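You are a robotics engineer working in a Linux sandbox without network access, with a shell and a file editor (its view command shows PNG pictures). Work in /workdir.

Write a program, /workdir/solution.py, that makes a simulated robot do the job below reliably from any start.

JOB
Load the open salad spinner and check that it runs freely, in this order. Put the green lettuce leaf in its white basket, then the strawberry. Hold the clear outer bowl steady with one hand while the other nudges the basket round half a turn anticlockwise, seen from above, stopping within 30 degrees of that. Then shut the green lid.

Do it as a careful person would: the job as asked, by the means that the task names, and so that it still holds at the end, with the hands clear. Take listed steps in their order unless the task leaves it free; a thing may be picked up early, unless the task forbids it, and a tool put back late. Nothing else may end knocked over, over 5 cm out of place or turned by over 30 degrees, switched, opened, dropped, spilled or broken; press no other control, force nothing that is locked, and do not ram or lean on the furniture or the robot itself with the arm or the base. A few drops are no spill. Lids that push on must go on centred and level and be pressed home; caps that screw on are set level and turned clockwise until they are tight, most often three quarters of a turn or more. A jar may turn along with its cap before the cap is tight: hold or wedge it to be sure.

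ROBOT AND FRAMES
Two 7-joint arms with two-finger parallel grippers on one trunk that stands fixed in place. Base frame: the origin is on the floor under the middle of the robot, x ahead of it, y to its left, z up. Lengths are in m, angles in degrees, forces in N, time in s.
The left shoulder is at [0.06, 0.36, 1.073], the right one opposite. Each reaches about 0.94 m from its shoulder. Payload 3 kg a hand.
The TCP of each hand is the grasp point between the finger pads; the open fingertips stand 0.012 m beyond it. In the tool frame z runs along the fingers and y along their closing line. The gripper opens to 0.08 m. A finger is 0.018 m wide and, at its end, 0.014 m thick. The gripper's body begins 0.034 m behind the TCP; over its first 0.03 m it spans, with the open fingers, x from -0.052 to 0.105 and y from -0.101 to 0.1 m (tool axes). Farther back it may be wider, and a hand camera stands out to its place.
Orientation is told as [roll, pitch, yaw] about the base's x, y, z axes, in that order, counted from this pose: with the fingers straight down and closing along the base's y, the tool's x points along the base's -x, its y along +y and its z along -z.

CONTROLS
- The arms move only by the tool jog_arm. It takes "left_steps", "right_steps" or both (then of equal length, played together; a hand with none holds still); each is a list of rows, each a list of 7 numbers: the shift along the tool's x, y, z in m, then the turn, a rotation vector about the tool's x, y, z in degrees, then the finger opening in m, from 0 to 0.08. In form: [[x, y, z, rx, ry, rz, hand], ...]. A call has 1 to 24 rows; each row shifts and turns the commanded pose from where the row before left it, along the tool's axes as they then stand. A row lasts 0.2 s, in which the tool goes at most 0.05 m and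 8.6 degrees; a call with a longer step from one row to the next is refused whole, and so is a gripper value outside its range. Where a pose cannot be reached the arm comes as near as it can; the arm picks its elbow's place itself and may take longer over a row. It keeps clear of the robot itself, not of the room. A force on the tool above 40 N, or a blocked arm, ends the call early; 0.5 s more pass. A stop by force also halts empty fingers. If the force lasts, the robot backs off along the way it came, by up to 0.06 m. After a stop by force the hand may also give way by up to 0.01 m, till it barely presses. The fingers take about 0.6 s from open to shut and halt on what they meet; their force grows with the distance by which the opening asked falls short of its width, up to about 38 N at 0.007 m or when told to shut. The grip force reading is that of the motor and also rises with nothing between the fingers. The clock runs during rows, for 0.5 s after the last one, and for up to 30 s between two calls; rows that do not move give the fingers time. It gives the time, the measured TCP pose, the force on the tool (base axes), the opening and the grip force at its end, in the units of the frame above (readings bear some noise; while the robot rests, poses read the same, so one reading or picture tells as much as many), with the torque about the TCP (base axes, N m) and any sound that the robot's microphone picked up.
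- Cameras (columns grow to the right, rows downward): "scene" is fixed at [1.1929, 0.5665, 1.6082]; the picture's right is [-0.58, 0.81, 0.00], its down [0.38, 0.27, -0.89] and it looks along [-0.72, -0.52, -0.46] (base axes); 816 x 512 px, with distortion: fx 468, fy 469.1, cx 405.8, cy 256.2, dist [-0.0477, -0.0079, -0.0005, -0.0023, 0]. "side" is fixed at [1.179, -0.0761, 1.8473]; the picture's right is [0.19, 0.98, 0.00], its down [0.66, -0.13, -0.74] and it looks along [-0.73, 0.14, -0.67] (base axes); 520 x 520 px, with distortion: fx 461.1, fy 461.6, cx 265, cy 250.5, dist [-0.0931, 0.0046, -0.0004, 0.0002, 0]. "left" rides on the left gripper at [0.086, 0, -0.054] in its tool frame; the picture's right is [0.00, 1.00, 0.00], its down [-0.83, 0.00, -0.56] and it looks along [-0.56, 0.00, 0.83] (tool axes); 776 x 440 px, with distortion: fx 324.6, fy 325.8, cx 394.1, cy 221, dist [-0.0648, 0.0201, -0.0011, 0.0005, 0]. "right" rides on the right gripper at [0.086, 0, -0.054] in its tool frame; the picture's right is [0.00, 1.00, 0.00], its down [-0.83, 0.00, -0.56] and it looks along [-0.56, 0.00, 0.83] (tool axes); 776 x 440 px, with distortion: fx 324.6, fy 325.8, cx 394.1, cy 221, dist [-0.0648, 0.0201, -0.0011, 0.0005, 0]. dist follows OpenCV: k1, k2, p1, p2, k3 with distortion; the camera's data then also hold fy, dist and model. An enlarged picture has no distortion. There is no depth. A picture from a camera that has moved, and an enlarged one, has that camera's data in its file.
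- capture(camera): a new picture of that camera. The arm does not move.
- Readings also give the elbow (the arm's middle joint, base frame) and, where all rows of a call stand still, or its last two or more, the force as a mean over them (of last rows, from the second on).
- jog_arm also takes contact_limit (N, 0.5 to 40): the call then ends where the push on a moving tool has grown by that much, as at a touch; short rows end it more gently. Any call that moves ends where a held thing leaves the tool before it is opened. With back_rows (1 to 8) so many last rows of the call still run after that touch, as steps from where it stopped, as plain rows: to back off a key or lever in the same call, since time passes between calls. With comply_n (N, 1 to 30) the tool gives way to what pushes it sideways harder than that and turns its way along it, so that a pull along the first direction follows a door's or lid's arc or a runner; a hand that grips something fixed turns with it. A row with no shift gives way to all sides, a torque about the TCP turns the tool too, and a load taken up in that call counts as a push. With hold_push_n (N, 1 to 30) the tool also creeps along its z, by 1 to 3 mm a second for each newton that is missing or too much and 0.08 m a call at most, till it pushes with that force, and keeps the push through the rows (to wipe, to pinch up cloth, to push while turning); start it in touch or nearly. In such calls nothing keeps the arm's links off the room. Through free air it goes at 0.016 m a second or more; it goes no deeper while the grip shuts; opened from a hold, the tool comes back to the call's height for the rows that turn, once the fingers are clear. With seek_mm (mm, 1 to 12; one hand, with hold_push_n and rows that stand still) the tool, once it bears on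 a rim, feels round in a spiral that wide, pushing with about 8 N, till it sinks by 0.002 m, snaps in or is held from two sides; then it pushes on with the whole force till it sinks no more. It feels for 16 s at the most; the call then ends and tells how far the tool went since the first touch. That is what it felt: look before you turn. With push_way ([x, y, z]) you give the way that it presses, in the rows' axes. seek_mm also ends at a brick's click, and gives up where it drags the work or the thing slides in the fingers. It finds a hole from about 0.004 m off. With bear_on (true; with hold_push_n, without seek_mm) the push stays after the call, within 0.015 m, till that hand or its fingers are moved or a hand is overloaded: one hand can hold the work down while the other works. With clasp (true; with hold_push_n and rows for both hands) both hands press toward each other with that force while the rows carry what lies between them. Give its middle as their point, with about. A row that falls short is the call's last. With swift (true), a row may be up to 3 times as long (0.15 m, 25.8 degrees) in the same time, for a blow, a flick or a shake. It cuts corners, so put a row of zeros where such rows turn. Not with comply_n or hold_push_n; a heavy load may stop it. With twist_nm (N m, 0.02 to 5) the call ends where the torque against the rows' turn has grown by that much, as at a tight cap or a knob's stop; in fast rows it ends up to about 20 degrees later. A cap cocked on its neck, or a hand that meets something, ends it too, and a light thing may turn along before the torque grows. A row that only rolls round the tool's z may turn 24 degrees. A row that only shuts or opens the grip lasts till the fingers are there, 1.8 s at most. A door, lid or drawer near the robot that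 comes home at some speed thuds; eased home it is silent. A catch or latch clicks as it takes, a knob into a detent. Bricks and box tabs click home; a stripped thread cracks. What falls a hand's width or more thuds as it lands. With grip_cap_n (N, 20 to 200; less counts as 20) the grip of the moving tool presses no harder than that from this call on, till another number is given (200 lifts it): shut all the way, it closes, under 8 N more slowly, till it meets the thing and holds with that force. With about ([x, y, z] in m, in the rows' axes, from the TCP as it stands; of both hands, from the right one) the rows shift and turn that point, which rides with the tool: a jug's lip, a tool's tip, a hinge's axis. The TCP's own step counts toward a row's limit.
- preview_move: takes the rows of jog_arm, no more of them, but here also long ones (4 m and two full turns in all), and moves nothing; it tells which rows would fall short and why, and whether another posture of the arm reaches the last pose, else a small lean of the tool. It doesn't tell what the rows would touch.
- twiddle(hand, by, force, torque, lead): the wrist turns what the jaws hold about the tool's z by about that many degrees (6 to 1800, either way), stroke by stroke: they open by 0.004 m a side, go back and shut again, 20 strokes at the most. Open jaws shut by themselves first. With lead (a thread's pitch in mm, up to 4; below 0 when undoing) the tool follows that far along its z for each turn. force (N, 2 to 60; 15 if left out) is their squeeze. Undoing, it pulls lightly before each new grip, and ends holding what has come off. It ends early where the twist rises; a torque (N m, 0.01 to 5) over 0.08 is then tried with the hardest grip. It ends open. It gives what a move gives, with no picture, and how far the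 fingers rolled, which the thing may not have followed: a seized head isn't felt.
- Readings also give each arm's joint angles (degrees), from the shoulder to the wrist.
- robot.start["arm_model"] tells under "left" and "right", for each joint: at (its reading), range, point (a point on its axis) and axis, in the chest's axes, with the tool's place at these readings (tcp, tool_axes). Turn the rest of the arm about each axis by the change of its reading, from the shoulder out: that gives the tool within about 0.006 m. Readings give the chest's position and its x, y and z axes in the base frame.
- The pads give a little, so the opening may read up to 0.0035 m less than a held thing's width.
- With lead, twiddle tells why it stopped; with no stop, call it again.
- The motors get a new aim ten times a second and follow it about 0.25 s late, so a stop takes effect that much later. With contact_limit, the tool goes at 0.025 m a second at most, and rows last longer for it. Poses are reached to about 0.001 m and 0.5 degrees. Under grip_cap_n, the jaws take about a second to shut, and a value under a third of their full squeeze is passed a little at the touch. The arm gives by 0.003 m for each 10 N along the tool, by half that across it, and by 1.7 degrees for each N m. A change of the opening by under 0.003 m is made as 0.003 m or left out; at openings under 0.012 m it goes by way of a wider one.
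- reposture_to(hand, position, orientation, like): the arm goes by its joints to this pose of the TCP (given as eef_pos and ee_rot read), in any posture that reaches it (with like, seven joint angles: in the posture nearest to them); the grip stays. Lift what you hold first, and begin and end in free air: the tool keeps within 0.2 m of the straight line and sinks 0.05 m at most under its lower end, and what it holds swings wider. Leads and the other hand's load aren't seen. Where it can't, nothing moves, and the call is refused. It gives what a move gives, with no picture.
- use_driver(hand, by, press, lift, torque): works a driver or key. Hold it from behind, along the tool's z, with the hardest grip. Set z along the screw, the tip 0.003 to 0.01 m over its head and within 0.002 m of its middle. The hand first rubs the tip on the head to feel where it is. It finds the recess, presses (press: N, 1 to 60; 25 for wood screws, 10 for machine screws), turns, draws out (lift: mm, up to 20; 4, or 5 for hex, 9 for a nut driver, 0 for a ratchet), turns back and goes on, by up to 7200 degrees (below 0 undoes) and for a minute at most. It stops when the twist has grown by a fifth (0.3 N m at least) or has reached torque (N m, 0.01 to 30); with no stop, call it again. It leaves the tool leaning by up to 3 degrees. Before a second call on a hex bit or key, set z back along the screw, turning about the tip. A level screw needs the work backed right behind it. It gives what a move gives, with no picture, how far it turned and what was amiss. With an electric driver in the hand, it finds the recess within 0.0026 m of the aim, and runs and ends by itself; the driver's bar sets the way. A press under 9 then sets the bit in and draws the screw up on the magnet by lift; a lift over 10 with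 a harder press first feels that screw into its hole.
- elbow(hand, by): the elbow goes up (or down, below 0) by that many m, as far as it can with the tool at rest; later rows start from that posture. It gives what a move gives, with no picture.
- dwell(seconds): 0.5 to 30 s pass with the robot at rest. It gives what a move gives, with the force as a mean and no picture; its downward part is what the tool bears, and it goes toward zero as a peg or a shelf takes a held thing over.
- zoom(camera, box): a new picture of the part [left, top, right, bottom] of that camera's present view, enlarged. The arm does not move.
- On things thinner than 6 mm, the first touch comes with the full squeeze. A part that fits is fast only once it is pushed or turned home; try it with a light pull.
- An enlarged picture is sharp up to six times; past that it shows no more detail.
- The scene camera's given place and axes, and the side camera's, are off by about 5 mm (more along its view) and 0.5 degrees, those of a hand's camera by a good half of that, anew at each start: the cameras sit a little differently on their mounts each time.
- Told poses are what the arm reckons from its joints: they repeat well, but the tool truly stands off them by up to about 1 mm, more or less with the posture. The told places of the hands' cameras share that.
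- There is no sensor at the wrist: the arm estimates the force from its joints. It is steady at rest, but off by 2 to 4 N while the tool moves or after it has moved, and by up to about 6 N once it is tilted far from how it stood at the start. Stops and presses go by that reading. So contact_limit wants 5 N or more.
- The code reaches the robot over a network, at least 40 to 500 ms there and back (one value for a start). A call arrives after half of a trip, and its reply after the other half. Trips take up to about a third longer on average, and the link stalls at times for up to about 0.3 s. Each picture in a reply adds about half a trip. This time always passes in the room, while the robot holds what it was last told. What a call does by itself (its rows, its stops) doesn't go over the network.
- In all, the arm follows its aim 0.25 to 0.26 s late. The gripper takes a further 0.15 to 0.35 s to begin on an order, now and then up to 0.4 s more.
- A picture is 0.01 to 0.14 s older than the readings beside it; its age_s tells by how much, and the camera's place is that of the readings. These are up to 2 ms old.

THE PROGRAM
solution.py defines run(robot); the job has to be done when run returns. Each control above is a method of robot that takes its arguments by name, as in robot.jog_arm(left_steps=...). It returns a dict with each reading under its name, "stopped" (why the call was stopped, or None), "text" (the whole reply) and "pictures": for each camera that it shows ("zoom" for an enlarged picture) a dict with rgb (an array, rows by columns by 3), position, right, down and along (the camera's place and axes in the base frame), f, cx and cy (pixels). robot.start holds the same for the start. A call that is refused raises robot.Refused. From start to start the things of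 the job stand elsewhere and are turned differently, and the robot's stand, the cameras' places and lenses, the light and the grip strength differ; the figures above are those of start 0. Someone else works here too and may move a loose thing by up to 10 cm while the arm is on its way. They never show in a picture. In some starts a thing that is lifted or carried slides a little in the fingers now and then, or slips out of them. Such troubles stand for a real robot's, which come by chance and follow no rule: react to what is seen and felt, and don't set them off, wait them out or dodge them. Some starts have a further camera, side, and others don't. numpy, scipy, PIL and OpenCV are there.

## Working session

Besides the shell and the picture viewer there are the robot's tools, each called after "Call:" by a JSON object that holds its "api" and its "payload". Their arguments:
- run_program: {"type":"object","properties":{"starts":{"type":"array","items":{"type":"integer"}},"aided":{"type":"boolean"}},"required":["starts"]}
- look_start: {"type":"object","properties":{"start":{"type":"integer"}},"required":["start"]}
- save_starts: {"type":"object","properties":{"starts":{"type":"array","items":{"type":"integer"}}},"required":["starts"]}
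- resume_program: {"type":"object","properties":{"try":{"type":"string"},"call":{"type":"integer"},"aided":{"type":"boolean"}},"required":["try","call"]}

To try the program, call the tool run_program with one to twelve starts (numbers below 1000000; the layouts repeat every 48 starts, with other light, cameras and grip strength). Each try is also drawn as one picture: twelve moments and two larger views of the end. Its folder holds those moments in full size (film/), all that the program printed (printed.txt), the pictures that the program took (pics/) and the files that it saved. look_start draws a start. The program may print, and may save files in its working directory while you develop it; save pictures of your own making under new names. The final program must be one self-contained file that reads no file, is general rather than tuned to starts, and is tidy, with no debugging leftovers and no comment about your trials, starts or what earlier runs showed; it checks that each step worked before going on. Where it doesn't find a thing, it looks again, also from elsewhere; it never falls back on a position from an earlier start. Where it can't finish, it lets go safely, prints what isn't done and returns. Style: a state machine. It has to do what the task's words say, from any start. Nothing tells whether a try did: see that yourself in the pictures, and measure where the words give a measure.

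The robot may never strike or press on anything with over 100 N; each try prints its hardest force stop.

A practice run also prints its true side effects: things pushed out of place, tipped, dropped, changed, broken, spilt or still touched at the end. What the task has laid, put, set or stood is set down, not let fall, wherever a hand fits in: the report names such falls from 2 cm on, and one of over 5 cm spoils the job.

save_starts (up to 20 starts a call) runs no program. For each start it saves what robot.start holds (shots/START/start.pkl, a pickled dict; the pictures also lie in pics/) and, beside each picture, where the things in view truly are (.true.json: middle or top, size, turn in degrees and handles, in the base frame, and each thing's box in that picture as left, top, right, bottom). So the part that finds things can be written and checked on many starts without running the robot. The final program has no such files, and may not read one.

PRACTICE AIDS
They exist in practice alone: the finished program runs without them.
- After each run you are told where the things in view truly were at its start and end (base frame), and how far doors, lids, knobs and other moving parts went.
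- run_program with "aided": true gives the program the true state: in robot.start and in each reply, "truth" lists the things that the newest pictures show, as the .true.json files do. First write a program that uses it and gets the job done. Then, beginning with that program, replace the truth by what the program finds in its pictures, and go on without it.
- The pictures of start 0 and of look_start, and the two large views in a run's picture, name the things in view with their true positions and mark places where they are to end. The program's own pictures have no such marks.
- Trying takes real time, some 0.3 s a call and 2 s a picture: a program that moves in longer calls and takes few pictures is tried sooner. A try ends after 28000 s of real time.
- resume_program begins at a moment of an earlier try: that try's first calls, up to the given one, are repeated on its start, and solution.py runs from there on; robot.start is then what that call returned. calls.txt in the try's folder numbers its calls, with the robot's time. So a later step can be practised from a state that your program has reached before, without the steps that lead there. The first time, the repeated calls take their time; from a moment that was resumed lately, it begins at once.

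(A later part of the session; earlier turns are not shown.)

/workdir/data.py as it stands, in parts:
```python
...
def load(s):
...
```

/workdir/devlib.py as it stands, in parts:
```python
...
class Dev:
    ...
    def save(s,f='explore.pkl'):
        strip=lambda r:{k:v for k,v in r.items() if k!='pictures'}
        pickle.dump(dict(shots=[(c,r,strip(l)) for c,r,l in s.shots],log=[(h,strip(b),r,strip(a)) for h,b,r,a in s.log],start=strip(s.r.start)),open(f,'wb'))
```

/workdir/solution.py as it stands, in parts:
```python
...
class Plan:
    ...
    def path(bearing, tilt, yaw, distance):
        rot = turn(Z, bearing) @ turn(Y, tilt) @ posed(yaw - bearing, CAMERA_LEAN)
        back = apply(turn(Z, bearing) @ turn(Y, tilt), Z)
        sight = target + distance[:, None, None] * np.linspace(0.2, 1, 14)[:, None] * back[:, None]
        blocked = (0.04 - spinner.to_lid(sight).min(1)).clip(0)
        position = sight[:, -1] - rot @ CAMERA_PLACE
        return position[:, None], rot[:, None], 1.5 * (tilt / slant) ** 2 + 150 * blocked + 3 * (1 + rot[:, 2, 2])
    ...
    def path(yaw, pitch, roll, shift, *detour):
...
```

View /workdir/tmp/sheet.png

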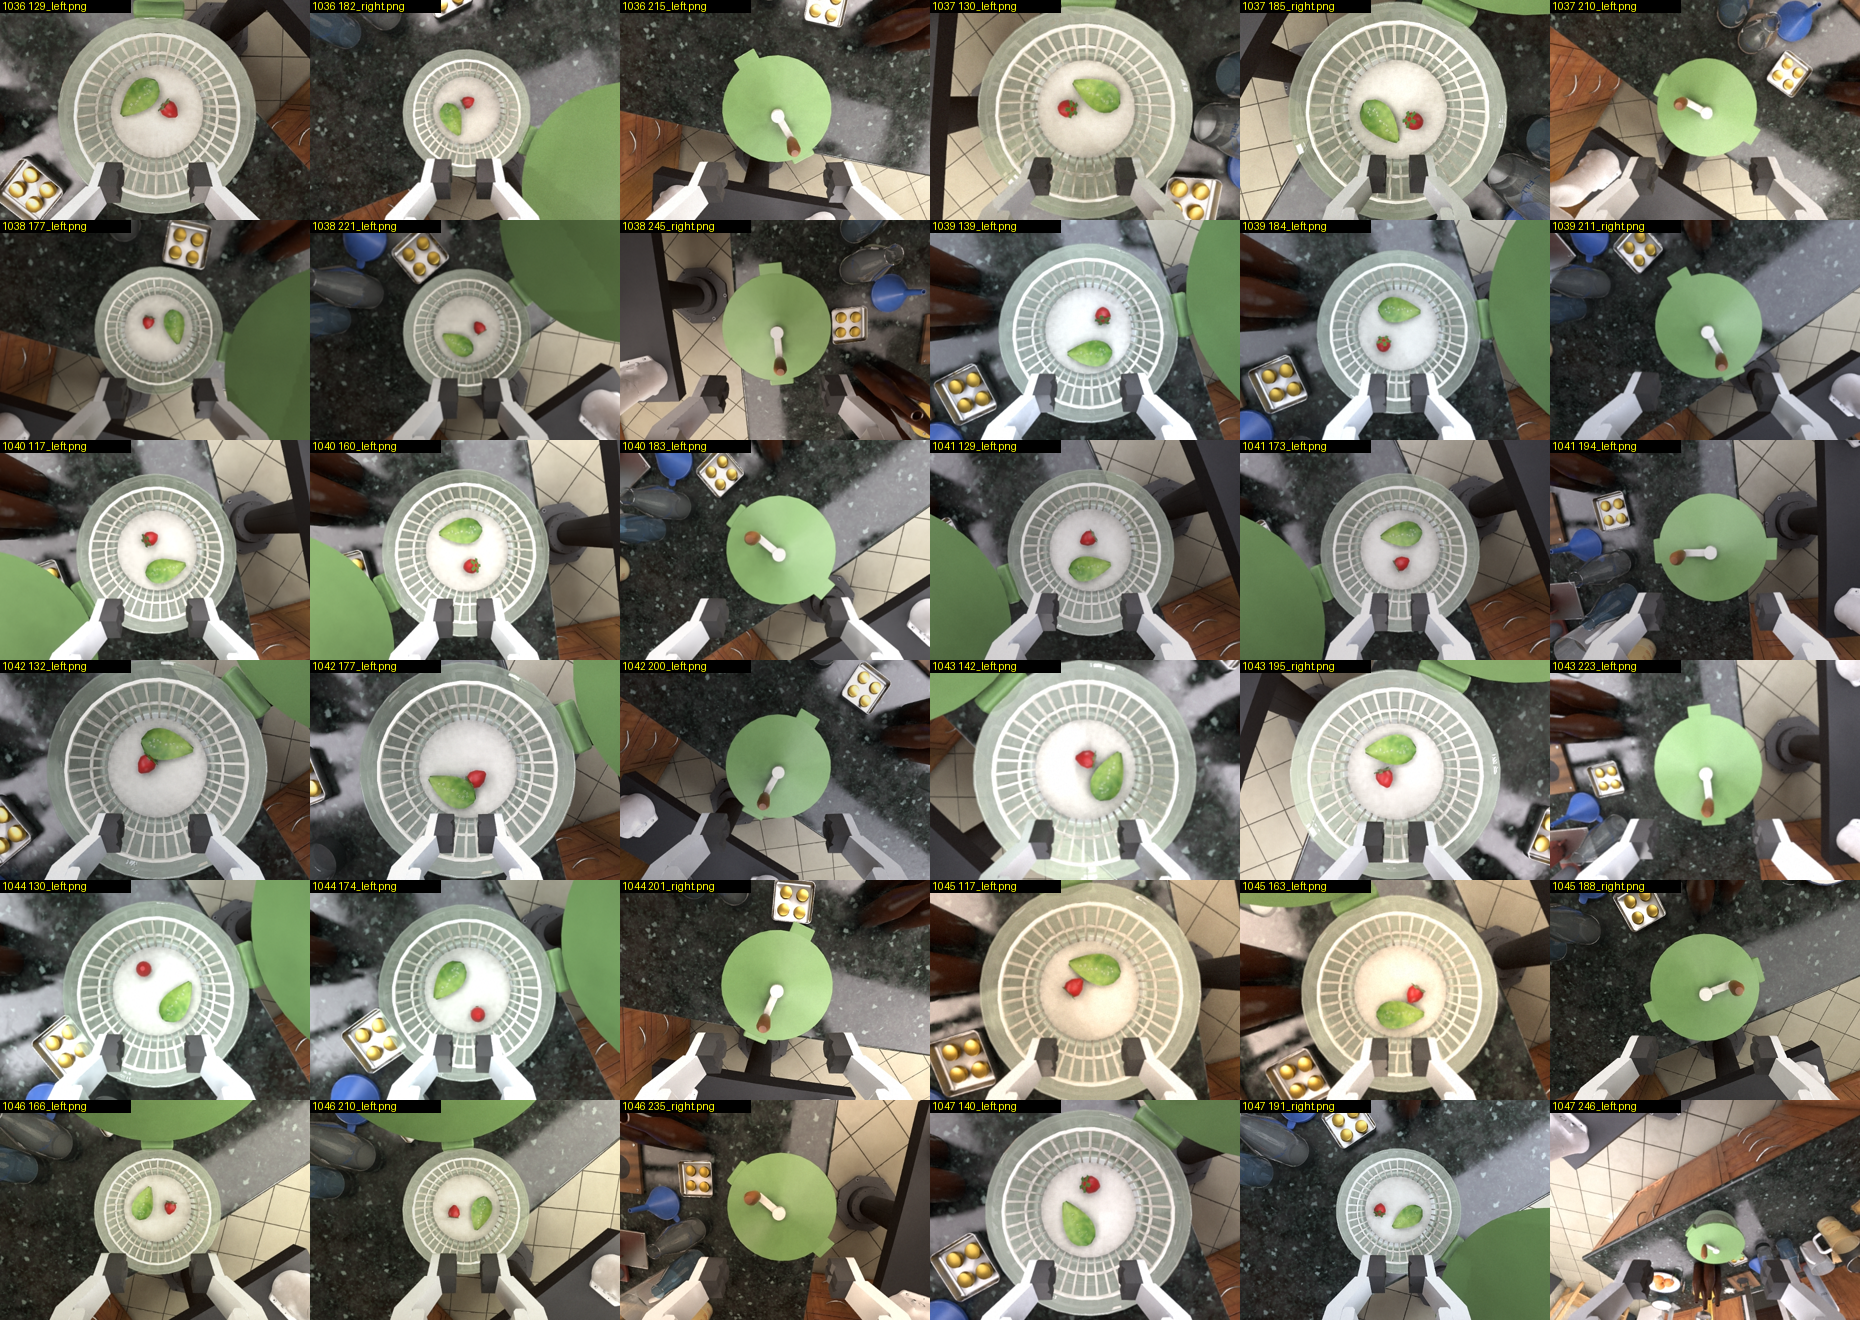

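View /workdir/runs/068_start1046/film.png

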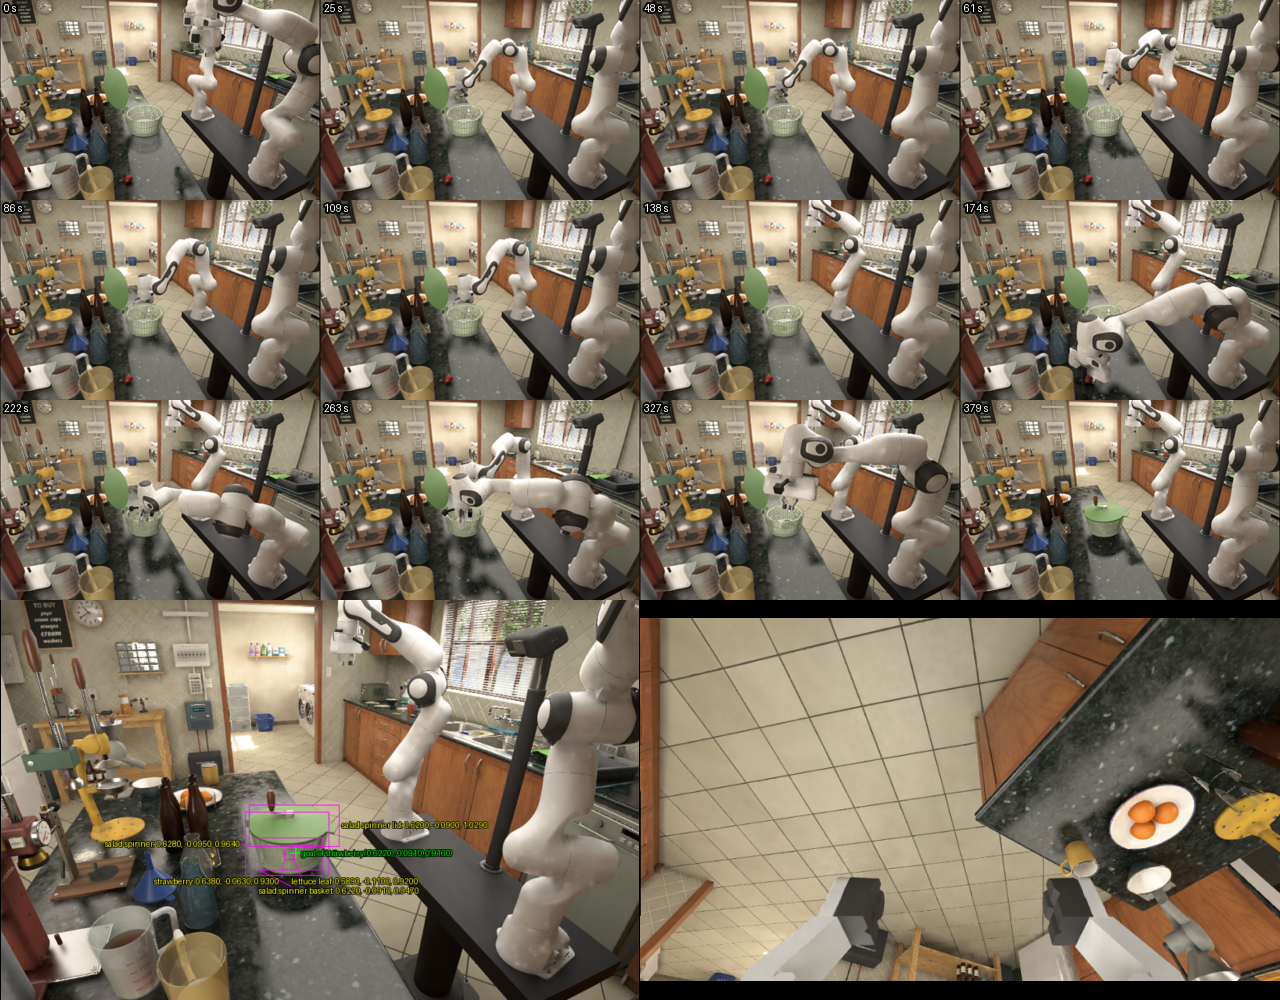

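View /workdir/runs/068_start1047/film.png

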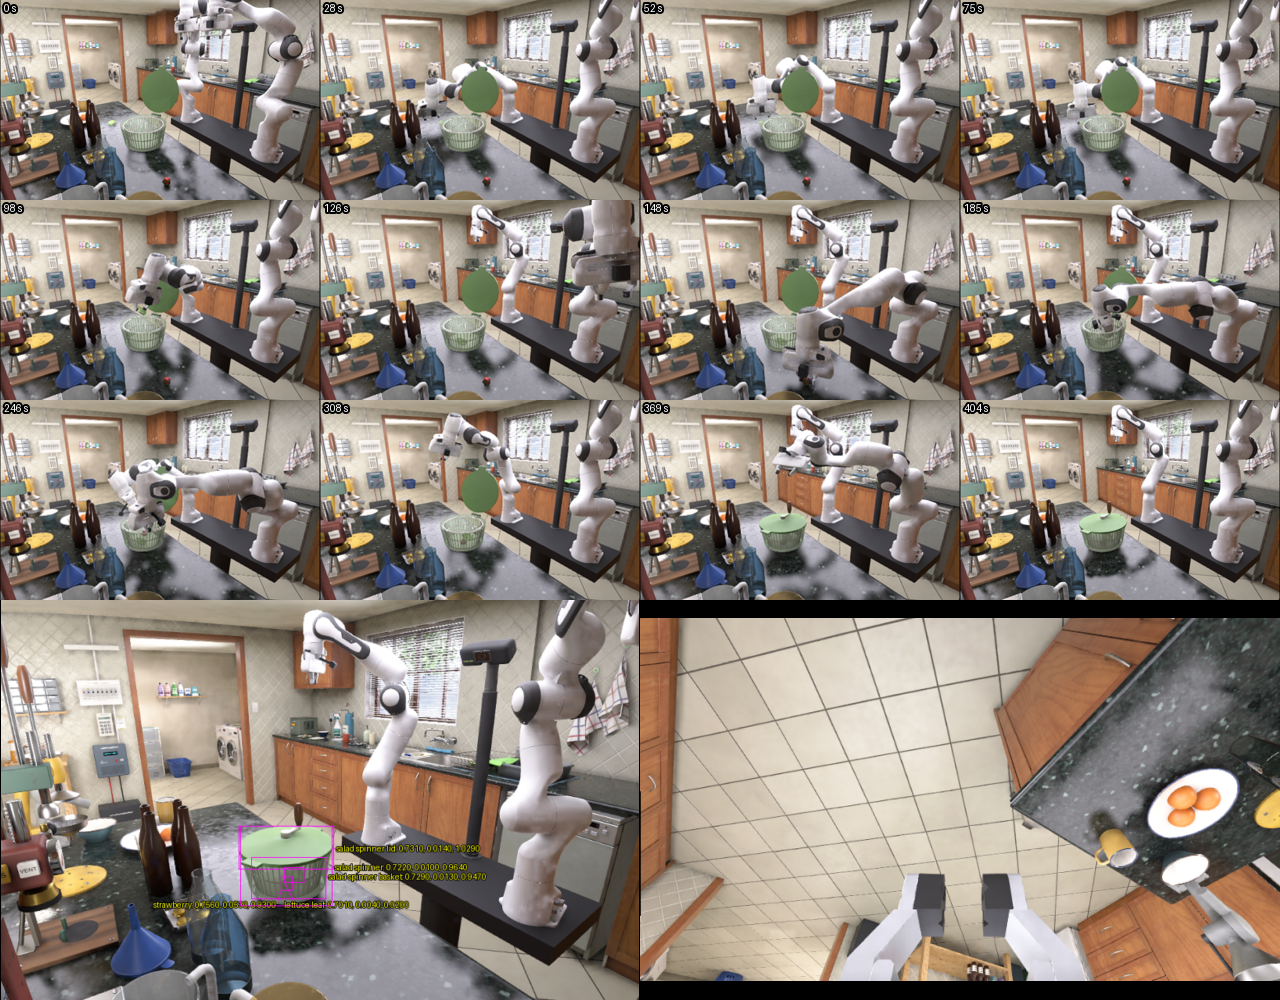

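```bash
cd /workdir && cut -c1-170 runs/068_start1046/calls.txt | sed -n 1,75p; echo ......; cut -c1-170 runs/068_start1047/calls.txt | tail -55; ls runs/068_start1046/pics | grep png | head -60 | tr '\n' ' '
```

```text
1 7.5 s reposture_to
2 9.6 s reposture_to
3 10.9 s jog_arm
4 12.8 s reposture_to
5 14.7 s reposture_to
6 15.0 s capture
7 19.2 s jog_arm
8 19.5 s capture
9 21.8 s jog_arm
10 23.6 s jog_arm
11 24.9 s jog_arm
12 26.3 s jog_arm
13 27.9 s jog_arm
14 29.3 s jog_arm
15 30.6 s jog_arm
16 32.5 s jog_arm
17 33.8 s jog_arm
18 35.2 s jog_arm
19 36.8 s jog_arm
20 38.2 s jog_arm
21 39.5 s jog_arm
22 40.8 s dwell
23 42.1 s dwell
24 43.3 s dwell
25 44.6 s dwell
26 46.4 s jog_arm
27 47.7 s jog_arm
28 49.1 s jog_arm
29 50.4 s dwell
30 51.6 s dwell
31 52.9 s dwell
32 54.2 s dwell
33 57.0 s jog_arm
34 57.3 s capture
35 59.9 s reposture_to
36 60.1 s capture
37 60.5 s capture
38 61.0 s capture
39 61.3 s capture
40 61.7 s capture
41 68.7 s jog_arm
42 70.0 s reposture_to
43 70.3 s capture
44 74.5 s jog_arm
45 74.8 s capture
46 77.1 s jog_arm
47 79.0 s jog_arm
48 80.4 s jog_arm
49 81.8 s jog_arm
50 83.5 s jog_arm
51 84.9 s jog_arm
52 86.3 s jog_arm
53 87.9 s jog_arm
54 89.2 s jog_arm
55 90.6 s jog_arm
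56 92.2 s jog_arm
57 93.6 s jog_arm
58 95.0 s jog_arm
59 96.2 s dwell
60 97.5 s dwell
61 98.8 s dwell
62 100.0 s dwell
63 101.6 s jog_arm
64 103.0 s jog_arm
65 104.4 s jog_arm
66 105.6 s dwell
67 106.9 s dwell
68 108.1 s dwell
69 109.4 s dwell
70 112.2 s jog_arm
71 113.8 s reposture_to
72 115.4 s reposture_to
73 115.7 s capture
74 122.9 s jog_arm
75 124.5 s jog_arm
......
156 297.0 s reposture_to
157 298.7 s reposture_to
158 298.8 s capture
159 308.1 s reposture_to
160 309.9 s reposture_to
161 312.3 s reposture_to
162 314.9 s jog_arm
163 317.6 s reposture_to
164 319.3 s reposture_to
165 321.6 s reposture_to
166 324.2 s reposture_to
167 324.4 s capture
168 327.7 s jog_arm
169 329.7 s jog_arm
170 331.3 s jog_arm
171 336.8 s jog_arm
172 340.6 s jog_arm
173 345.6 s jog_arm
174 347.2 s jog_arm
175 348.8 s jog_arm
176 348.9 s capture
177 349.1 s capture
178 349.3 s capture
179 349.5 s capture
180 351.6 s reposture_to
181 353.8 s reposture_to
182 355.8 s reposture_to
183 355.9 s capture
184 364.9 s reposture_to
185 366.5 s jog_arm
186 369.3 s reposture_to
187 369.4 s capture
188 369.6 s capture
189 369.8 s capture
190 370.0 s capture
191 370.2 s capture
192 370.4 s capture
193 370.6 s capture
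194 373.2 s reposture_to
195 375.1 s reposture_to
196 376.8 s reposture_to
197 378.5 s reposture_to
198 378.7 s capture
199 382.3 s reposture_to
200 384.1 s reposture_to
201 385.7 s reposture_to
202 387.3 s reposture_to
203 387.4 s capture
204 391.5 s reposture_to
205 393.1 s reposture_to
206 395.1 s reposture_to
207 397.1 s reposture_to
208 397.3 s capture
209 402.1 s reposture_to
210 404.1 s reposture_to
000_left.png 000_right.png 000_scene.png 000_side.png 008_right.png 011_right.png 043_right.png 046_right.png 047_scene.png 048_side.png 049_left.png 050_right.png 054_right.png 057_right.png 092_right.png 099_right.png 107_left.png 110_left.png 112_left.png 159_left.png 166_left.png 171_left.png 210_left.png 218_right.png 229_scene.png 230_side.png 231_left.png 232_right.png 235_right.png 
```

```bash
cd /workdir && python - <<'E'
import glob, os, json
from PIL import Image, ImageDraw
a=[f'runs/068_start1046/pics/{n}.png' for n in ['011_right','043_right','046_right','054_right']]
b=sorted(glob.glob('runs/068_start1047/pics/*.png'))[-16:]
fs=a+b
W,H=460,270
s=Image.new('RGB',(W*4,H*5))
for i,f in enumerate(fs):
    im=Image.open(f).convert('RGB'); im.thumbnail((W,H))
    d=ImageDraw.Draw(im); d.rectangle([0,0,150,12],fill='black'); d.text((2,0),f.split('start')[1][:4]+' '+os.path.basename(f),fill='yellow')
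    s.paste(im,(i%4*W,i//4*H))
    print(f, [round(x,3) for x in json.load(open(f[:-3]+'json'))['position']])
s.save('tmp/look068.png')
E
grep -n "not where it was" -B30 -A25 solution.py | sed -n 1,200p
```

```text
runs/068_start1046/pics/011_right.png [0.522, -0.482, 0.989]
runs/068_start1046/pics/043_right.png [0.508, -0.455, 1.059]
runs/068_start1046/pics/046_right.png [0.486, -0.232, 1.14]
runs/068_start1046/pics/054_right.png [0.514, -0.237, 1.076]
runs/068_start1047/pics/201_left.png [0.453, -0.112, 1.402]
runs/068_start1047/pics/212_scene.png [1.133, 0.792, 1.413]
runs/068_start1047/pics/213_side.png [1.196, -0.144, 2.001]
runs/068_start1047/pics/214_left.png [0.889, 0.097, 1.156]
runs/068_start1047/pics/215_right.png [0.189, -0.543, 1.519]
runs/068_start1047/pics/219_left.png [0.582, 0.245, 1.381]
runs/068_start1047/pics/224_left.png [0.724, 0.018, 1.388]
runs/068_start1047/pics/225_scene.png [1.133, 0.792, 1.413]
runs/068_start1047/pics/226_side.png [1.196, -0.144, 2.001]
runs/068_start1047/pics/227_scene.png [1.133, 0.792, 1.413]
runs/068_start1047/pics/228_side.png [1.196, -0.144, 2.001]
runs/068_start1047/pics/229_left.png [0.724, 0.019, 1.388]
runs/068_start1047/pics/230_right.png [0.188, -0.543, 1.52]
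runs/068_start1047/pics/235_left.png [0.282, 0.359, 1.52]
runs/068_start1047/pics/240_right.png [0.283, -0.36, 1.519]
runs/068_start1047/pics/246_left.png [0.253, 0.249, 1.521]
1220-    def still_carries(self):
1221-        """Whether the food is in hand: by touch, or else by sight."""
1222-        hand = self.grasp.hand
1223-        if self.rig.read(hand, "grasp_force") < FAINT:
1224-            if not between_fingers(self.rig.view(hand), self.food, *self.rig.pose(hand)):
1225-                self.grasp = None
1226-        return self.grasp is not None
1227-
1228-    def check_load(self):
1229-        if self.grasp and not self.still_carries():
1230-            raise Trouble(f"the {self.food.name} has slipped out")
1231-
1232-    def check_pinch(self, *_):
1233-        if not 0.001 < self.rig.gap(self.holder) < 0.008:
1234-            raise Trouble("the bowl is not held")
1235-
1236-    # ------------------------------------------------------------ looking
1237-
1238-    def look_at(self, target, distances, slant):
1239-        """A picture of a place, from whichever hand can get one."""
1240-        for hand in sorted(HANDS, key=lambda hand: norm(self.rig.pose(hand)[0] - target)):
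1241-            plan = self.plan(hand, looking(target, self.spinner, distances, slant))
1242-            if plan.rank < 8:
1243-                self.park(OTHER[hand])
1244-                self.travel(hand, plan.postures[0])
1245-                return self.rig.view(hand)
1246-        return None
1247-
1248-    def set_spinner(self, spinner):
1249-        if spinner is None:
1250:            raise Trouble("the spinner is not where it was")
1251-        self.spinner = spinner
1252-
1253-    def check_ring(self, hand):
1254-        self.set_spinner(centre_on_ring(self.rig.view(hand), self.spinner))
1255-
1256-    def check_tab(self, hand):
1257-        """Set the lid's place right from a close picture.  Failing that, see from afar that it is still there."""
1258-        seen = face_by_lid(self.rig.view(hand), self.spinner)
1259-        if seen or not any(face_by_lid(view, self.spinner) for view in self.rig.fixed_views()):
1260-            self.set_spinner(seen)
1261-
1262-    def check_food(self, hand):
1263-        """Set the food's place right from a close picture."""
1264-        food, before = self.food, self.lying[self.food]
1265-        seen = [s for s in sightings(self.rig.view(hand), food, self.spinner)
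1266-                if norm(s.position - before.position) < 0.15]
1267-        if not seen:
1268:            raise Trouble(f"the {food.name} is not where it was")
1269-        seen = max(seen, key=lambda s: s.weight)
1270-        turned = wrap(2 * (seen.axis - before.axis)) / 2
1271-        self.note(food, replace(seen, axis=before.axis + turned * (abs(turned) > 0.4 * food.askew)))
1272-
1273-    def note(self, food, seen):
1274-        before = self.lying.get(food)
1275-        if before and not seen.axis_known and norm(seen.position - before.position) < 0.01:
1276-            seen = replace(seen, axis=before.axis, axis_known=before.axis_known)
1277-        self.lying[food] = seen
1278-        self.clear_spots.append(seen.position)
1279-
1280-    # ------------------------------------------------------------ states
1281-
1282-    def survey(self):
1283-        """Find the spinner, and the food as far as it shows."""
1284-        known = self.spinner
1285-        for hand, outward in [(None, None)] + LOOKOUTS:
1286-            if hand:
1287-                self.park(OTHER[hand])
1288-                self.travel(hand, resting(self.rig.arms[hand], outward))
1289-                self.views.append(self.rig.view(hand))
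1290-            spinner, score = find_spinner(self.views, known)
1291-            if known and spinner.is_like(known):
1292-                self.set_spinner(known)
1293-                break
```

View /workdir/tmp/look068.png

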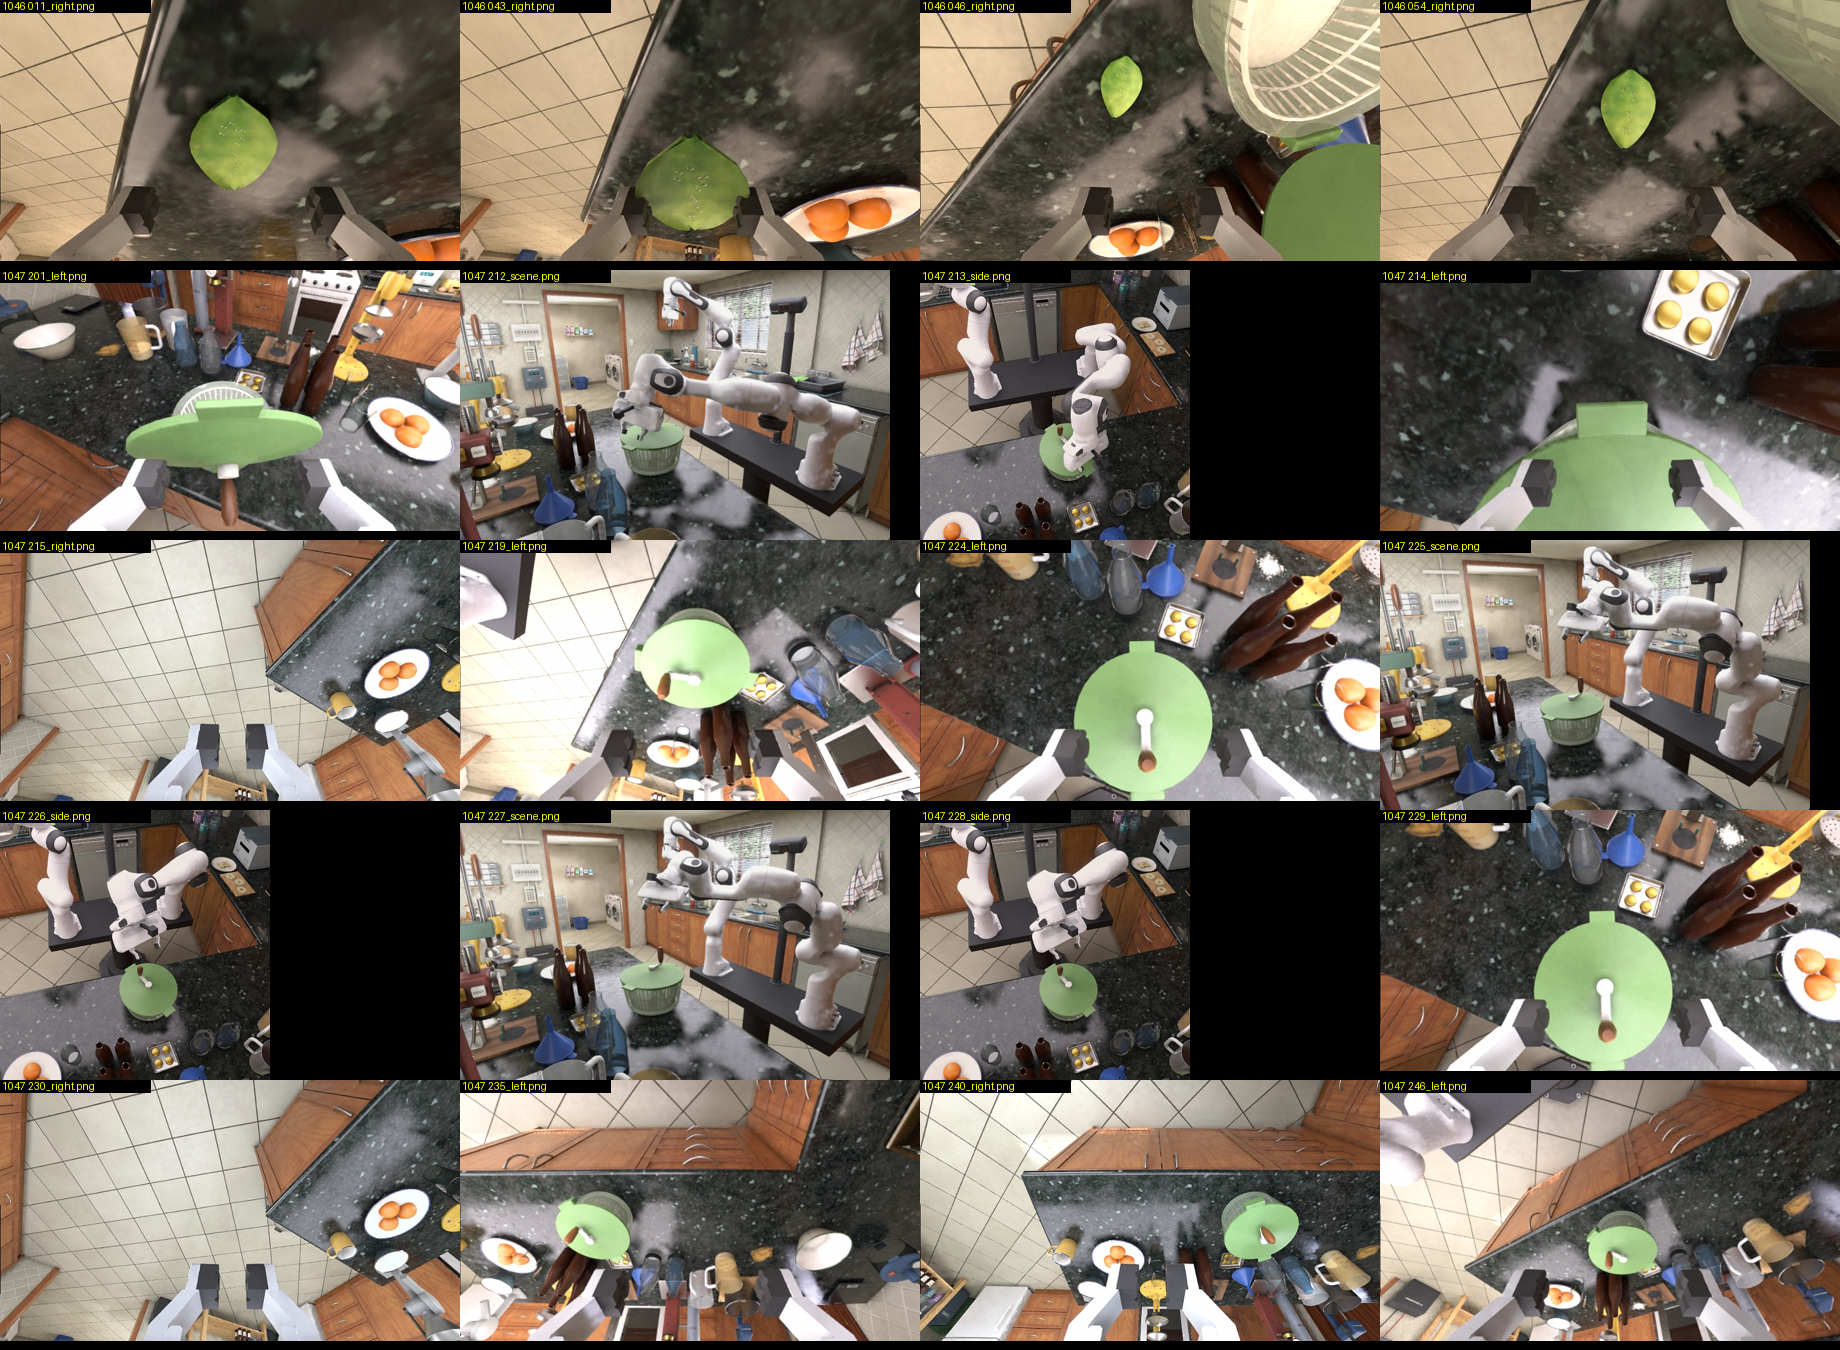

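```bash
cd /workdir && sed -n 1150,1218p solution.py; sed -n 1280,1540p solution.py
```

```text
        if chain is None:
            raise Trouble(f"no clear way for the {hand} arm")
        for a, b in zip(chain, chain[1:]):
            stops = np.linspace(a, b, int(effort(b - a) / 0.8) + 2)
            for before, after in zip(stops, stops[1:]):
                if norm(arm.outline(self.rig.posture(hand)) - arm.outline(before)).max() > 0.05:
                    raise Trouble(f"the {hand} arm took another posture")
                self.rig.swing(hand, after)
                self.check_load()

    def park(self, hand):
        self.travel(hand, resting(self.rig.arms[hand]))

    def begin(self, plan, make_move, look, without=None):
        """Go to a plan's start and look from there, till what is seen no longer changes it much.  Gives the plan."""
        for tolerance in (0.001, 0.001, 0.002, 0.004):
            if not plan.usable:
                raise Trouble(f"the {plan.hand} hand has no room for it")
            self.travel(plan.hand, plan.postures[0])
            look(plan.hand)
            plan = self.adapt(plan, make_move(), tolerance, without)
            if plan.usable and effort(plan.postures[0] - self.rig.posture(plan.hand)) < 0.1:
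                return plan
        raise Trouble("the plan does not settle")

    def enter(self, plan, first, last, short=0.0):
        """Go along a part of a plan, noting the way back.  A touch may stop the hand that much short of its end."""
        positions, rots = plan.positions[:last + 1], plan.rots[:last + 1]
        why = self.rig.jog(plan.hand, positions[first:], rots[first:], contact_limit=TOUCH)
        left = norm(positions - self.rig.told[plan.hand][0])
        passed = max(np.argmin(left), 1)
        self.way_out[plan.hand] = positions[passed - 1::-1], rots[passed - 1::-1]
        if why and left[-1] > short:
            stray = self.world(plan.hand).stray(*self.rig.arms[plan.hand].spheres(self.rig.posture(plan.hand), HULL))
            self.leeway = max(stray - 0.035, 0.0)
            raise Trouble(why)

    def withdraw(self, hand):
        """Back a hand out along the way it came."""
        if hand in self.way_out:
            positions, rots = self.way_out.pop(hand)
            why = self.rig.jog(hand, positions, rots, step=0.015)
            if why and SLIP in why:
                reached = np.argmin(norm(positions - self.rig.told[hand][0]))
                why = self.rig.jog(hand, positions[reached:], rots[reached:], contact_limit=TOUCH)
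            if why:
                raise Trouble(why)

    def let_go(self, hand):
        self.rig.grip(hand, self.rig.gap(hand) + 0.012)
        if self.carries(hand):
            self.grasp = None
        self.withdraw(hand)

    def carries(self, hand):
        return self.grasp is not None and self.grasp.hand == hand

    def squeeze(self, hand, food, load):
        """Close on soft food till a light touch holds it: each try backs off, and ends a millimetre narrower."""
        aim = min(food.width + np.abs(load[:, 1]).max() + 0.002, self.rig.opening[hand] - 3 * JAW_STEP - 0.0005)
        for _ in range(60):
            self.rig.grip(hand, aim + 2 * JAW_STEP)
            while (before := self.rig.gap(hand)) > aim + JAW_STEP - 0.0005:
                if self.rig.narrow(hand) > GENTLE or before - self.rig.gap(hand) < JAW_STEP - 0.0007:
                    return
            aim = self.rig.gap(hand) - 0.001
            if aim < 0.8 * food.width:
                break
        raise Trouble(f"the {food.name} is not between the fingers")
    # ------------------------------------------------------------ states

    def survey(self):
        """Find the spinner, and the food as far as it shows."""
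        known = self.spinner
        for hand, outward in [(None, None)] + LOOKOUTS:
            if hand:
                self.park(OTHER[hand])
                self.travel(hand, resting(self.rig.arms[hand], outward))
                self.views.append(self.rig.view(hand))
            spinner, score = find_spinner(self.views, known)
            if known and spinner.is_like(known):
                self.set_spinner(known)
                break
            if score > 0.5 or self.spinner is None:
                self.set_spinner(spinner)
            if score > 1.4:
                break
        else:
            self.spinner = known or self.spinner
            raise Trouble("the spinner is nowhere to be seen")
        self.lying = {}
        for food in (LEAF, BERRY):
            if food not in self.loaded and not (self.grasp and food is self.food):
                seen = find_food(self.views, food, self.spinner)
                if seen and seen.eyes > 1:
                    self.note(food, seen)
        return self.choose()

    def choose(self):
        """The state for the first step that is still to do."""
        if self.lid_shut:
            return self.give_up if self.food or self.needs_turn else self.retire
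        if self.grasp:
            return self.place
        if self.food:
            return self.pick if self.food in self.lying else self.seek
        if not self.contents:
            return self.inspect
        return self.hold if self.needs_turn else self.shut

    def seek(self):
        """Look for the food from above: in the basket, where it seems to lie, and all round the spinner."""
        food, views = self.food, []
        self.inspect()
        if self.food is not food:
            return self.choose()
        hint = find_food(self.views, food, self.spinner)
        spots = sorted(self.spinner.centre + COUNTER_Z * Z + SURROUNDINGS, key=self.spinner.to_lid)
        for target in ([hint.position] if hint else []) + spots:
            views += filter(None, [self.look_at(target, (0.4, 0.55), rad(35))])
            seen = find_food(views, food, self.spinner)
            if seen and seen.weight > 0.5:
                self.note(food, seen)
                return self.pick
        raise Trouble(f"the {food.name} is nowhere to be seen")

    def grasping(self):
        return grasping(self.food, self.lying[self.food], self.leeway)

    def as_held(self, grasp):
        """Spheres round the food that a grasp takes, in the tool frame."""
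        balls = self.food.balls(self.lying[self.food])
        return np.c_[(balls[:, :3] - grasp.positions[-1]) @ grasp.rots[-1], balls[:, 3]]

    def placing(self, load):
        taken = [self.contents.length_of(food) for food in self.loaded if self.contents.holds(food)]
        return placing(self.food, load, self.spinner, taken)

    def pick(self):
        """Take the food with the hand that can best take it and put it in."""
        food, options = self.food, []
        for hand in sorted(HANDS, key=lambda hand: norm(self.rig.arms[hand].shoulder - self.lying[food].position)):
            grasp = self.plan(hand, self.grasping(), without=food)
            if grasp.usable:
                place = self.plan(hand, self.placing(self.as_held(grasp)), present=grasp.postures[0], without=food)
                options.append((grasp, place))
                if sum(plan.rank for plan in options[-1]) < 6:
                    break
        if not options:
            print(f"pick: the {food.name} seems out of reach")
            self.leeway += LEEWAY_STEP
            return self.seek
        grasp, place = min(options, key=lambda pair: 2 * pair[0].rank + pair[1].rank)
        hand = grasp.hand
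        self.park(OTHER[hand])
        self.rig.grip(hand, self.grasping().opening)
        grasp = self.begin(grasp, self.grasping, self.check_food, food)
        aim = self.lying[food]
        self.enter(grasp, 0, 3)
        self.check_food(hand)
        if food.has_moved(aim, self.lying[food]):
            raise Trouble(f"the {food.name} has been moved")
        self.enter(grasp, 4, 5, short=0.004)
        self.squeeze(hand, food, self.as_held(grasp))
        self.grasp, self.load, self.next_plan = grasp, self.as_held(grasp), place
        del self.lying[food]
        self.withdraw(hand)
        self.check_load()
        return self.place

    def place(self):
        """Lower the food into the basket and let go of it there."""
        hand = self.grasp.hand
        plan, self.next_plan = self.next_plan or self.plan(hand, self.placing(self.load)), None
        plan = self.begin(plan, lambda: self.placing(self.load), self.check_ring)
        self.enter(plan, 0, 6, short=0.015)
        self.set_down.add(self.food)
        self.let_go(hand)
        self.leeway = LEEWAY
        return self.inspect

    def inspect(self):
        """Look into the basket: what lies in it, and how far it has gone round."""
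        view = self.look_at(self.spinner.centre + FLOOR_Z * Z, (0.28, 0.42), rad(22))
        self.set_spinner(view and centre_on_ring(view, self.spinner))
        self.set_spinner(face_by_lid(view, self.spinner) or self.spinner)
        self.contents = Contents(view, self.spinner)
        self.loaded = [food for food in (LEAF, BERRY) if food in self.loaded or self.contents.holds(food)]
        if not self.food:
            self.contents_at_first = self.contents_at_first or self.contents
            self.turned = self.contents.turned_since(self.contents_at_first, self.turned)
        return self.choose()

    def plan_both(self, holder):
        """Plans for one hand to hold the bowl and the other to nudge the basket, clear of each other."""
        hands, moves, samples = (holder, OTHER[holder]), (holding(self.spinner), nudging(self.spinner)), []
        for hand, move in zip(hands, moves):
            world = self.world(hand, resting(self.rig.arms[OTHER[hand]]))
            samples.append(sample(world, move, self.rig.posture(hand), self.rng)[:250])
        nudgers = np.array([self.rig.arms[hands[1]].outline(plan.postures[[2, 5]]) for plan in samples[1]])
        costs = np.array([plan.cost + 150 * plan.fault for plan in samples[1]])

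        def together(hold):
            outline = self.rig.arms[holder].outline(hold.postures[-1])
            room = (to_spheres(nudgers[..., :3], outline) - nudgers[..., 3]).min(1)
            return hold.cost + 150 * hold.fault + (costs + 80 * (0.05 - room).clip(0)).min()

        nudge = self.plan(hands[1], moves[1], min(samples[0], key=together).postures[-1])
        return self.plan(holder, moves[0], nudge.postures[[0, 2, 5]]), nudge

    def pairings(self):
        """Pairs of plans for holding and nudging: the likeliest, and then one for each place on the rim."""
        yield min(map(self.plan_both, HANDS), key=joint_rank)
        holds = [self.plan(hand, holding(self.spinner, FLAT * np.array([flat + 0.1, flat + 0.9])))
                 for hand in HANDS for flat in range(1, 11)]
        for hold in self.rng.permutation([hold for hold in holds if hold.fault < 0.001]):
            yield hold, self.plan(OTHER[hold.hand], nudging(self.spinner), hold.postures[-1])

    def hold(self):
        """Pinch the rim of the outer bowl."""
        options = []
        for pair in self.pairings():
            options.append(pair)
            if all(plan.sound for plan in pair):
                break
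        hold, nudge = min(options, key=joint_rank)
        self.holder, self.next_plan = hold.hand, nudge
        self.park(nudge.hand)
        self.rig.grip(hold.hand, holding(self.spinner).opening)
        hold = self.begin(hold, lambda: holding(self.spinner), self.check_ring)
        self.enter(hold, 0, 3, short=0.002)
        self.rig.grip(hold.hand, 0.0)
        self.check_pinch()
        return self.nudge

    def nudge(self):
        """Feel for the basket's ring, and take it round in short strokes by what is missing of half a turn."""
        hand, self.contents = self.next_plan.hand, None
        self.rig.grip(hand, 0.0)
        plan = self.begin(self.next_plan, lambda: nudging(self.spinner), self.check_pinch)
        self.enter(plan, 0, 1)
        self.way_out[hand] = plan.positions[1::-1], plan.rots[1::-1]
        spot, rot = plan.positions[2], plan.rots[2]
        touched = self.rig.jog(hand, [spot - 0.008 * Z], [rot], step=0.002, contact_limit=5)
        height = self.rig.told[hand][0][2] - spot[2]
        if not touched or height > 0.004:
            raise Trouble("the basket's ring was not felt")
        self.rig.move(hand, [spot + 0.012 * Z], [rot])
        spot = spot + (min(height, 0.001) - 0.0012) * Z
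        count = int(abs(np.pi - self.turned) / STROKE + 0.9)
        stroke = (np.pi - self.turned) / count
        swings = turn(Z, STROKE / 2 + stroke * np.linspace(-0.5, 0.5, 11))
        arc, rots = self.spinner.centre + swings @ (spot - self.spinner.centre), swings @ rot
        for _ in range(count):
            self.rig.move(hand, arc[[5, 0, 0, 0, 0]] + np.outer((0.012, 0.012, 0.003, 0, 0), Z), rots[[5, 0, 0, 0, 0]])
            self.turned += stroke
            self.rig.move(hand, arc, rots)
            self.rig.move(hand, arc[-1] + np.outer((0.003, 0.012), Z), rots[[-1, -1]])
            self.check_pinch()
        self.next_plan = None
        self.withdraw(hand)
        self.park(hand)
        self.let_go(self.holder)
        return self.inspect

    def shutting(self):
        return shutting(self.spinner, (0.0, rad(40)))

    def shut(self):
        """Lead the lid down by its tab, and ease it home."""
        plan = min((self.plan(hand, self.shutting()) for hand in HANDS), key=lambda plan: plan.rank)
        hand = plan.hand
        self.park(OTHER[hand])
        self.rig.grip(hand, self.shutting().opening)
        plan = self.begin(plan, self.shutting, self.check_tab)
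        self.enter(plan, 0, 2)
        self.rig.grip(hand, TAB_WIDTH + 0.004)
        if self.rig.grip(hand, TAB_WIDTH - 0.002) < 2:
            raise Trouble("the lid's tab is not between the fingers")
        if not self.rig.jog(hand, plan.positions[3:-2], plan.rots[3:-2], step=0.012):
            self.rig.jog(hand, [plan.positions[-2] - 0.005 * Z], [plan.rots[-2]], step=0.003, contact_limit=TOUCH)
        position, rot = self.rig.told[hand]
        self.way_out[hand] = [position - 0.05 * rot[:, 2]], [rot]
        self.spinner = replace(self.spinner, lid=0.0)
        self.let_go(hand)
        return self.check_lid

    def check_lid(self):
        views = self.rig.fixed_views() + [self.rig.view(hand) for hand in HANDS]
        self.spinner = replace(self.spinner, lid=lid_angle(views, self.spinner))
        view = self.look_at(self.spinner.centre + HINGE_Z * Z, (0.3, 0.45), rad(45))
        self.spinner = replace(self.spinner, lid=lid_angle(views + [view] * bool(view), self.spinner))
        return self.choose()

    def retire(self):
        for hand in HANDS:
            self.park(hand)

    def free_hands(self):
        """Get the hands out of whatever they were doing.  Food that is held stays in hand."""
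        self.next_plan = None
        for hand in reversed(list(self.way_out)):
            if self.carries(hand) and self.still_carries():
                self.withdraw(hand)
            else:
                self.let_go(hand)
        if self.grasp:
            self.still_carries()

    def recover(self):
        """Free the hands and take stock again."""
        self.free_hands()
        self.leeway += LEEWAY_STEP
        if self.spinner.lid < rad(45):
            return self.check_lid
        self.views = self.rig.fixed_views() + [self.rig.view(hand) for hand in HANDS]
        return self.survey

    def give_up(self):
        """Put back what is in hand, and clear away."""
        self.free_hands()
        if self.grasp:
            self.travel(self.grasp.hand, self.grasp.postures[0])
            self.enter(self.grasp, 0, 5, short=0.03)
            self.let_go(self.grasp.hand)
        return self.retire()


def run(robot):
    Job(robot).run()
```

```bash
cd /workdir && grep -n "^def \|^class " solution.py; ls src tmp/*.py | head -80
```

```text
36:class Food:
62:class Trouble(Exception):
68:def norm(v):
72:def unit(v):
76:def wrap(angle):
80:def heading(angle):
85:def turn(axis, angle):
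92:def apply(rot, v):
96:def grid(*axes):
100:def to_segment(points, a, b):
106:def to_box(*excess):
112:def beads(*strings):
117:def lid_frame(centre, facing, angle):
126:class Spinner:
175:class View:
233:def climb(score, start, spans, rounds, count=7):
243:def mount_error(picture, position, rot):
263:def ring_score(view, centres, width=0.0038):
273:def lid_score(view, centres, facings, angles, width=0.004):
290:def fit_spinner(views, guess, span, swing):
302:def lid_angle(views, spinner):
308:def find_spinner(views, known=None):
329:def centre_on_ring(view, spinner):
341:def face_by_lid(view, spinner):
349:class Sighting:
357:def hidden_by_lid(view, spinner):
366:def berry_axis(view, position, pixels):
383:def sightings(view, food, spinner):
425:def find_food(views, food, spinner):
443:def between_fingers(view, food, position, rot):
449:class Contents:
482:def mirrored(spheres, signs):
508:class Arm:
587:def to_spheres(points, spheres):
593:class World:
646:class Move:
658:class Plan:
680:def joint_rank(plans):
685:def effort(change):
689:def assess(world, move, numbers, seeds, present, steps):
704:def sample(world, move, present, rng, fine=150):
712:def refine(world, move, leaders, present, rng, fine=150, spread=0.12):
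738:def search(world, move, present, rng):
751:def route(world, start, goal, rng, opening, load=()):
817:def posed(yaw, pitch=0.0, roll=0.0):
822:def lowest_corner(rot, width):
827:def looking(target, spinner, distances, slant):
839:def grasping(food, seen, leeway):
865:def placing(food, load, spinner, taken=()):
885:def holding(spinner, asides=ALL_ROUND):
897:def nudging(spinner):
912:def shutting(spinner, ends):
933:def resting(arm, outward=55):
944:def degrees_between(rot, other):
949:class Rig:
1069:class Job:
1539:def run(robot):
tmp/dev_040.py
tmp/dev_042.py
tmp/dev_043.py
tmp/dev_047.py
tmp/final_048.py
tmp/final_052.py
tmp/final_064.py
tmp/final_067.py
tmp/leafstat.py
tmp/old_solution.py
tmp/sheet.py
tmp/sheet52.py

src:
a_base.py
b_vision.py
c_arm.py
d_moves.py
e_rig.py
f_job.py
z_dev.py
```

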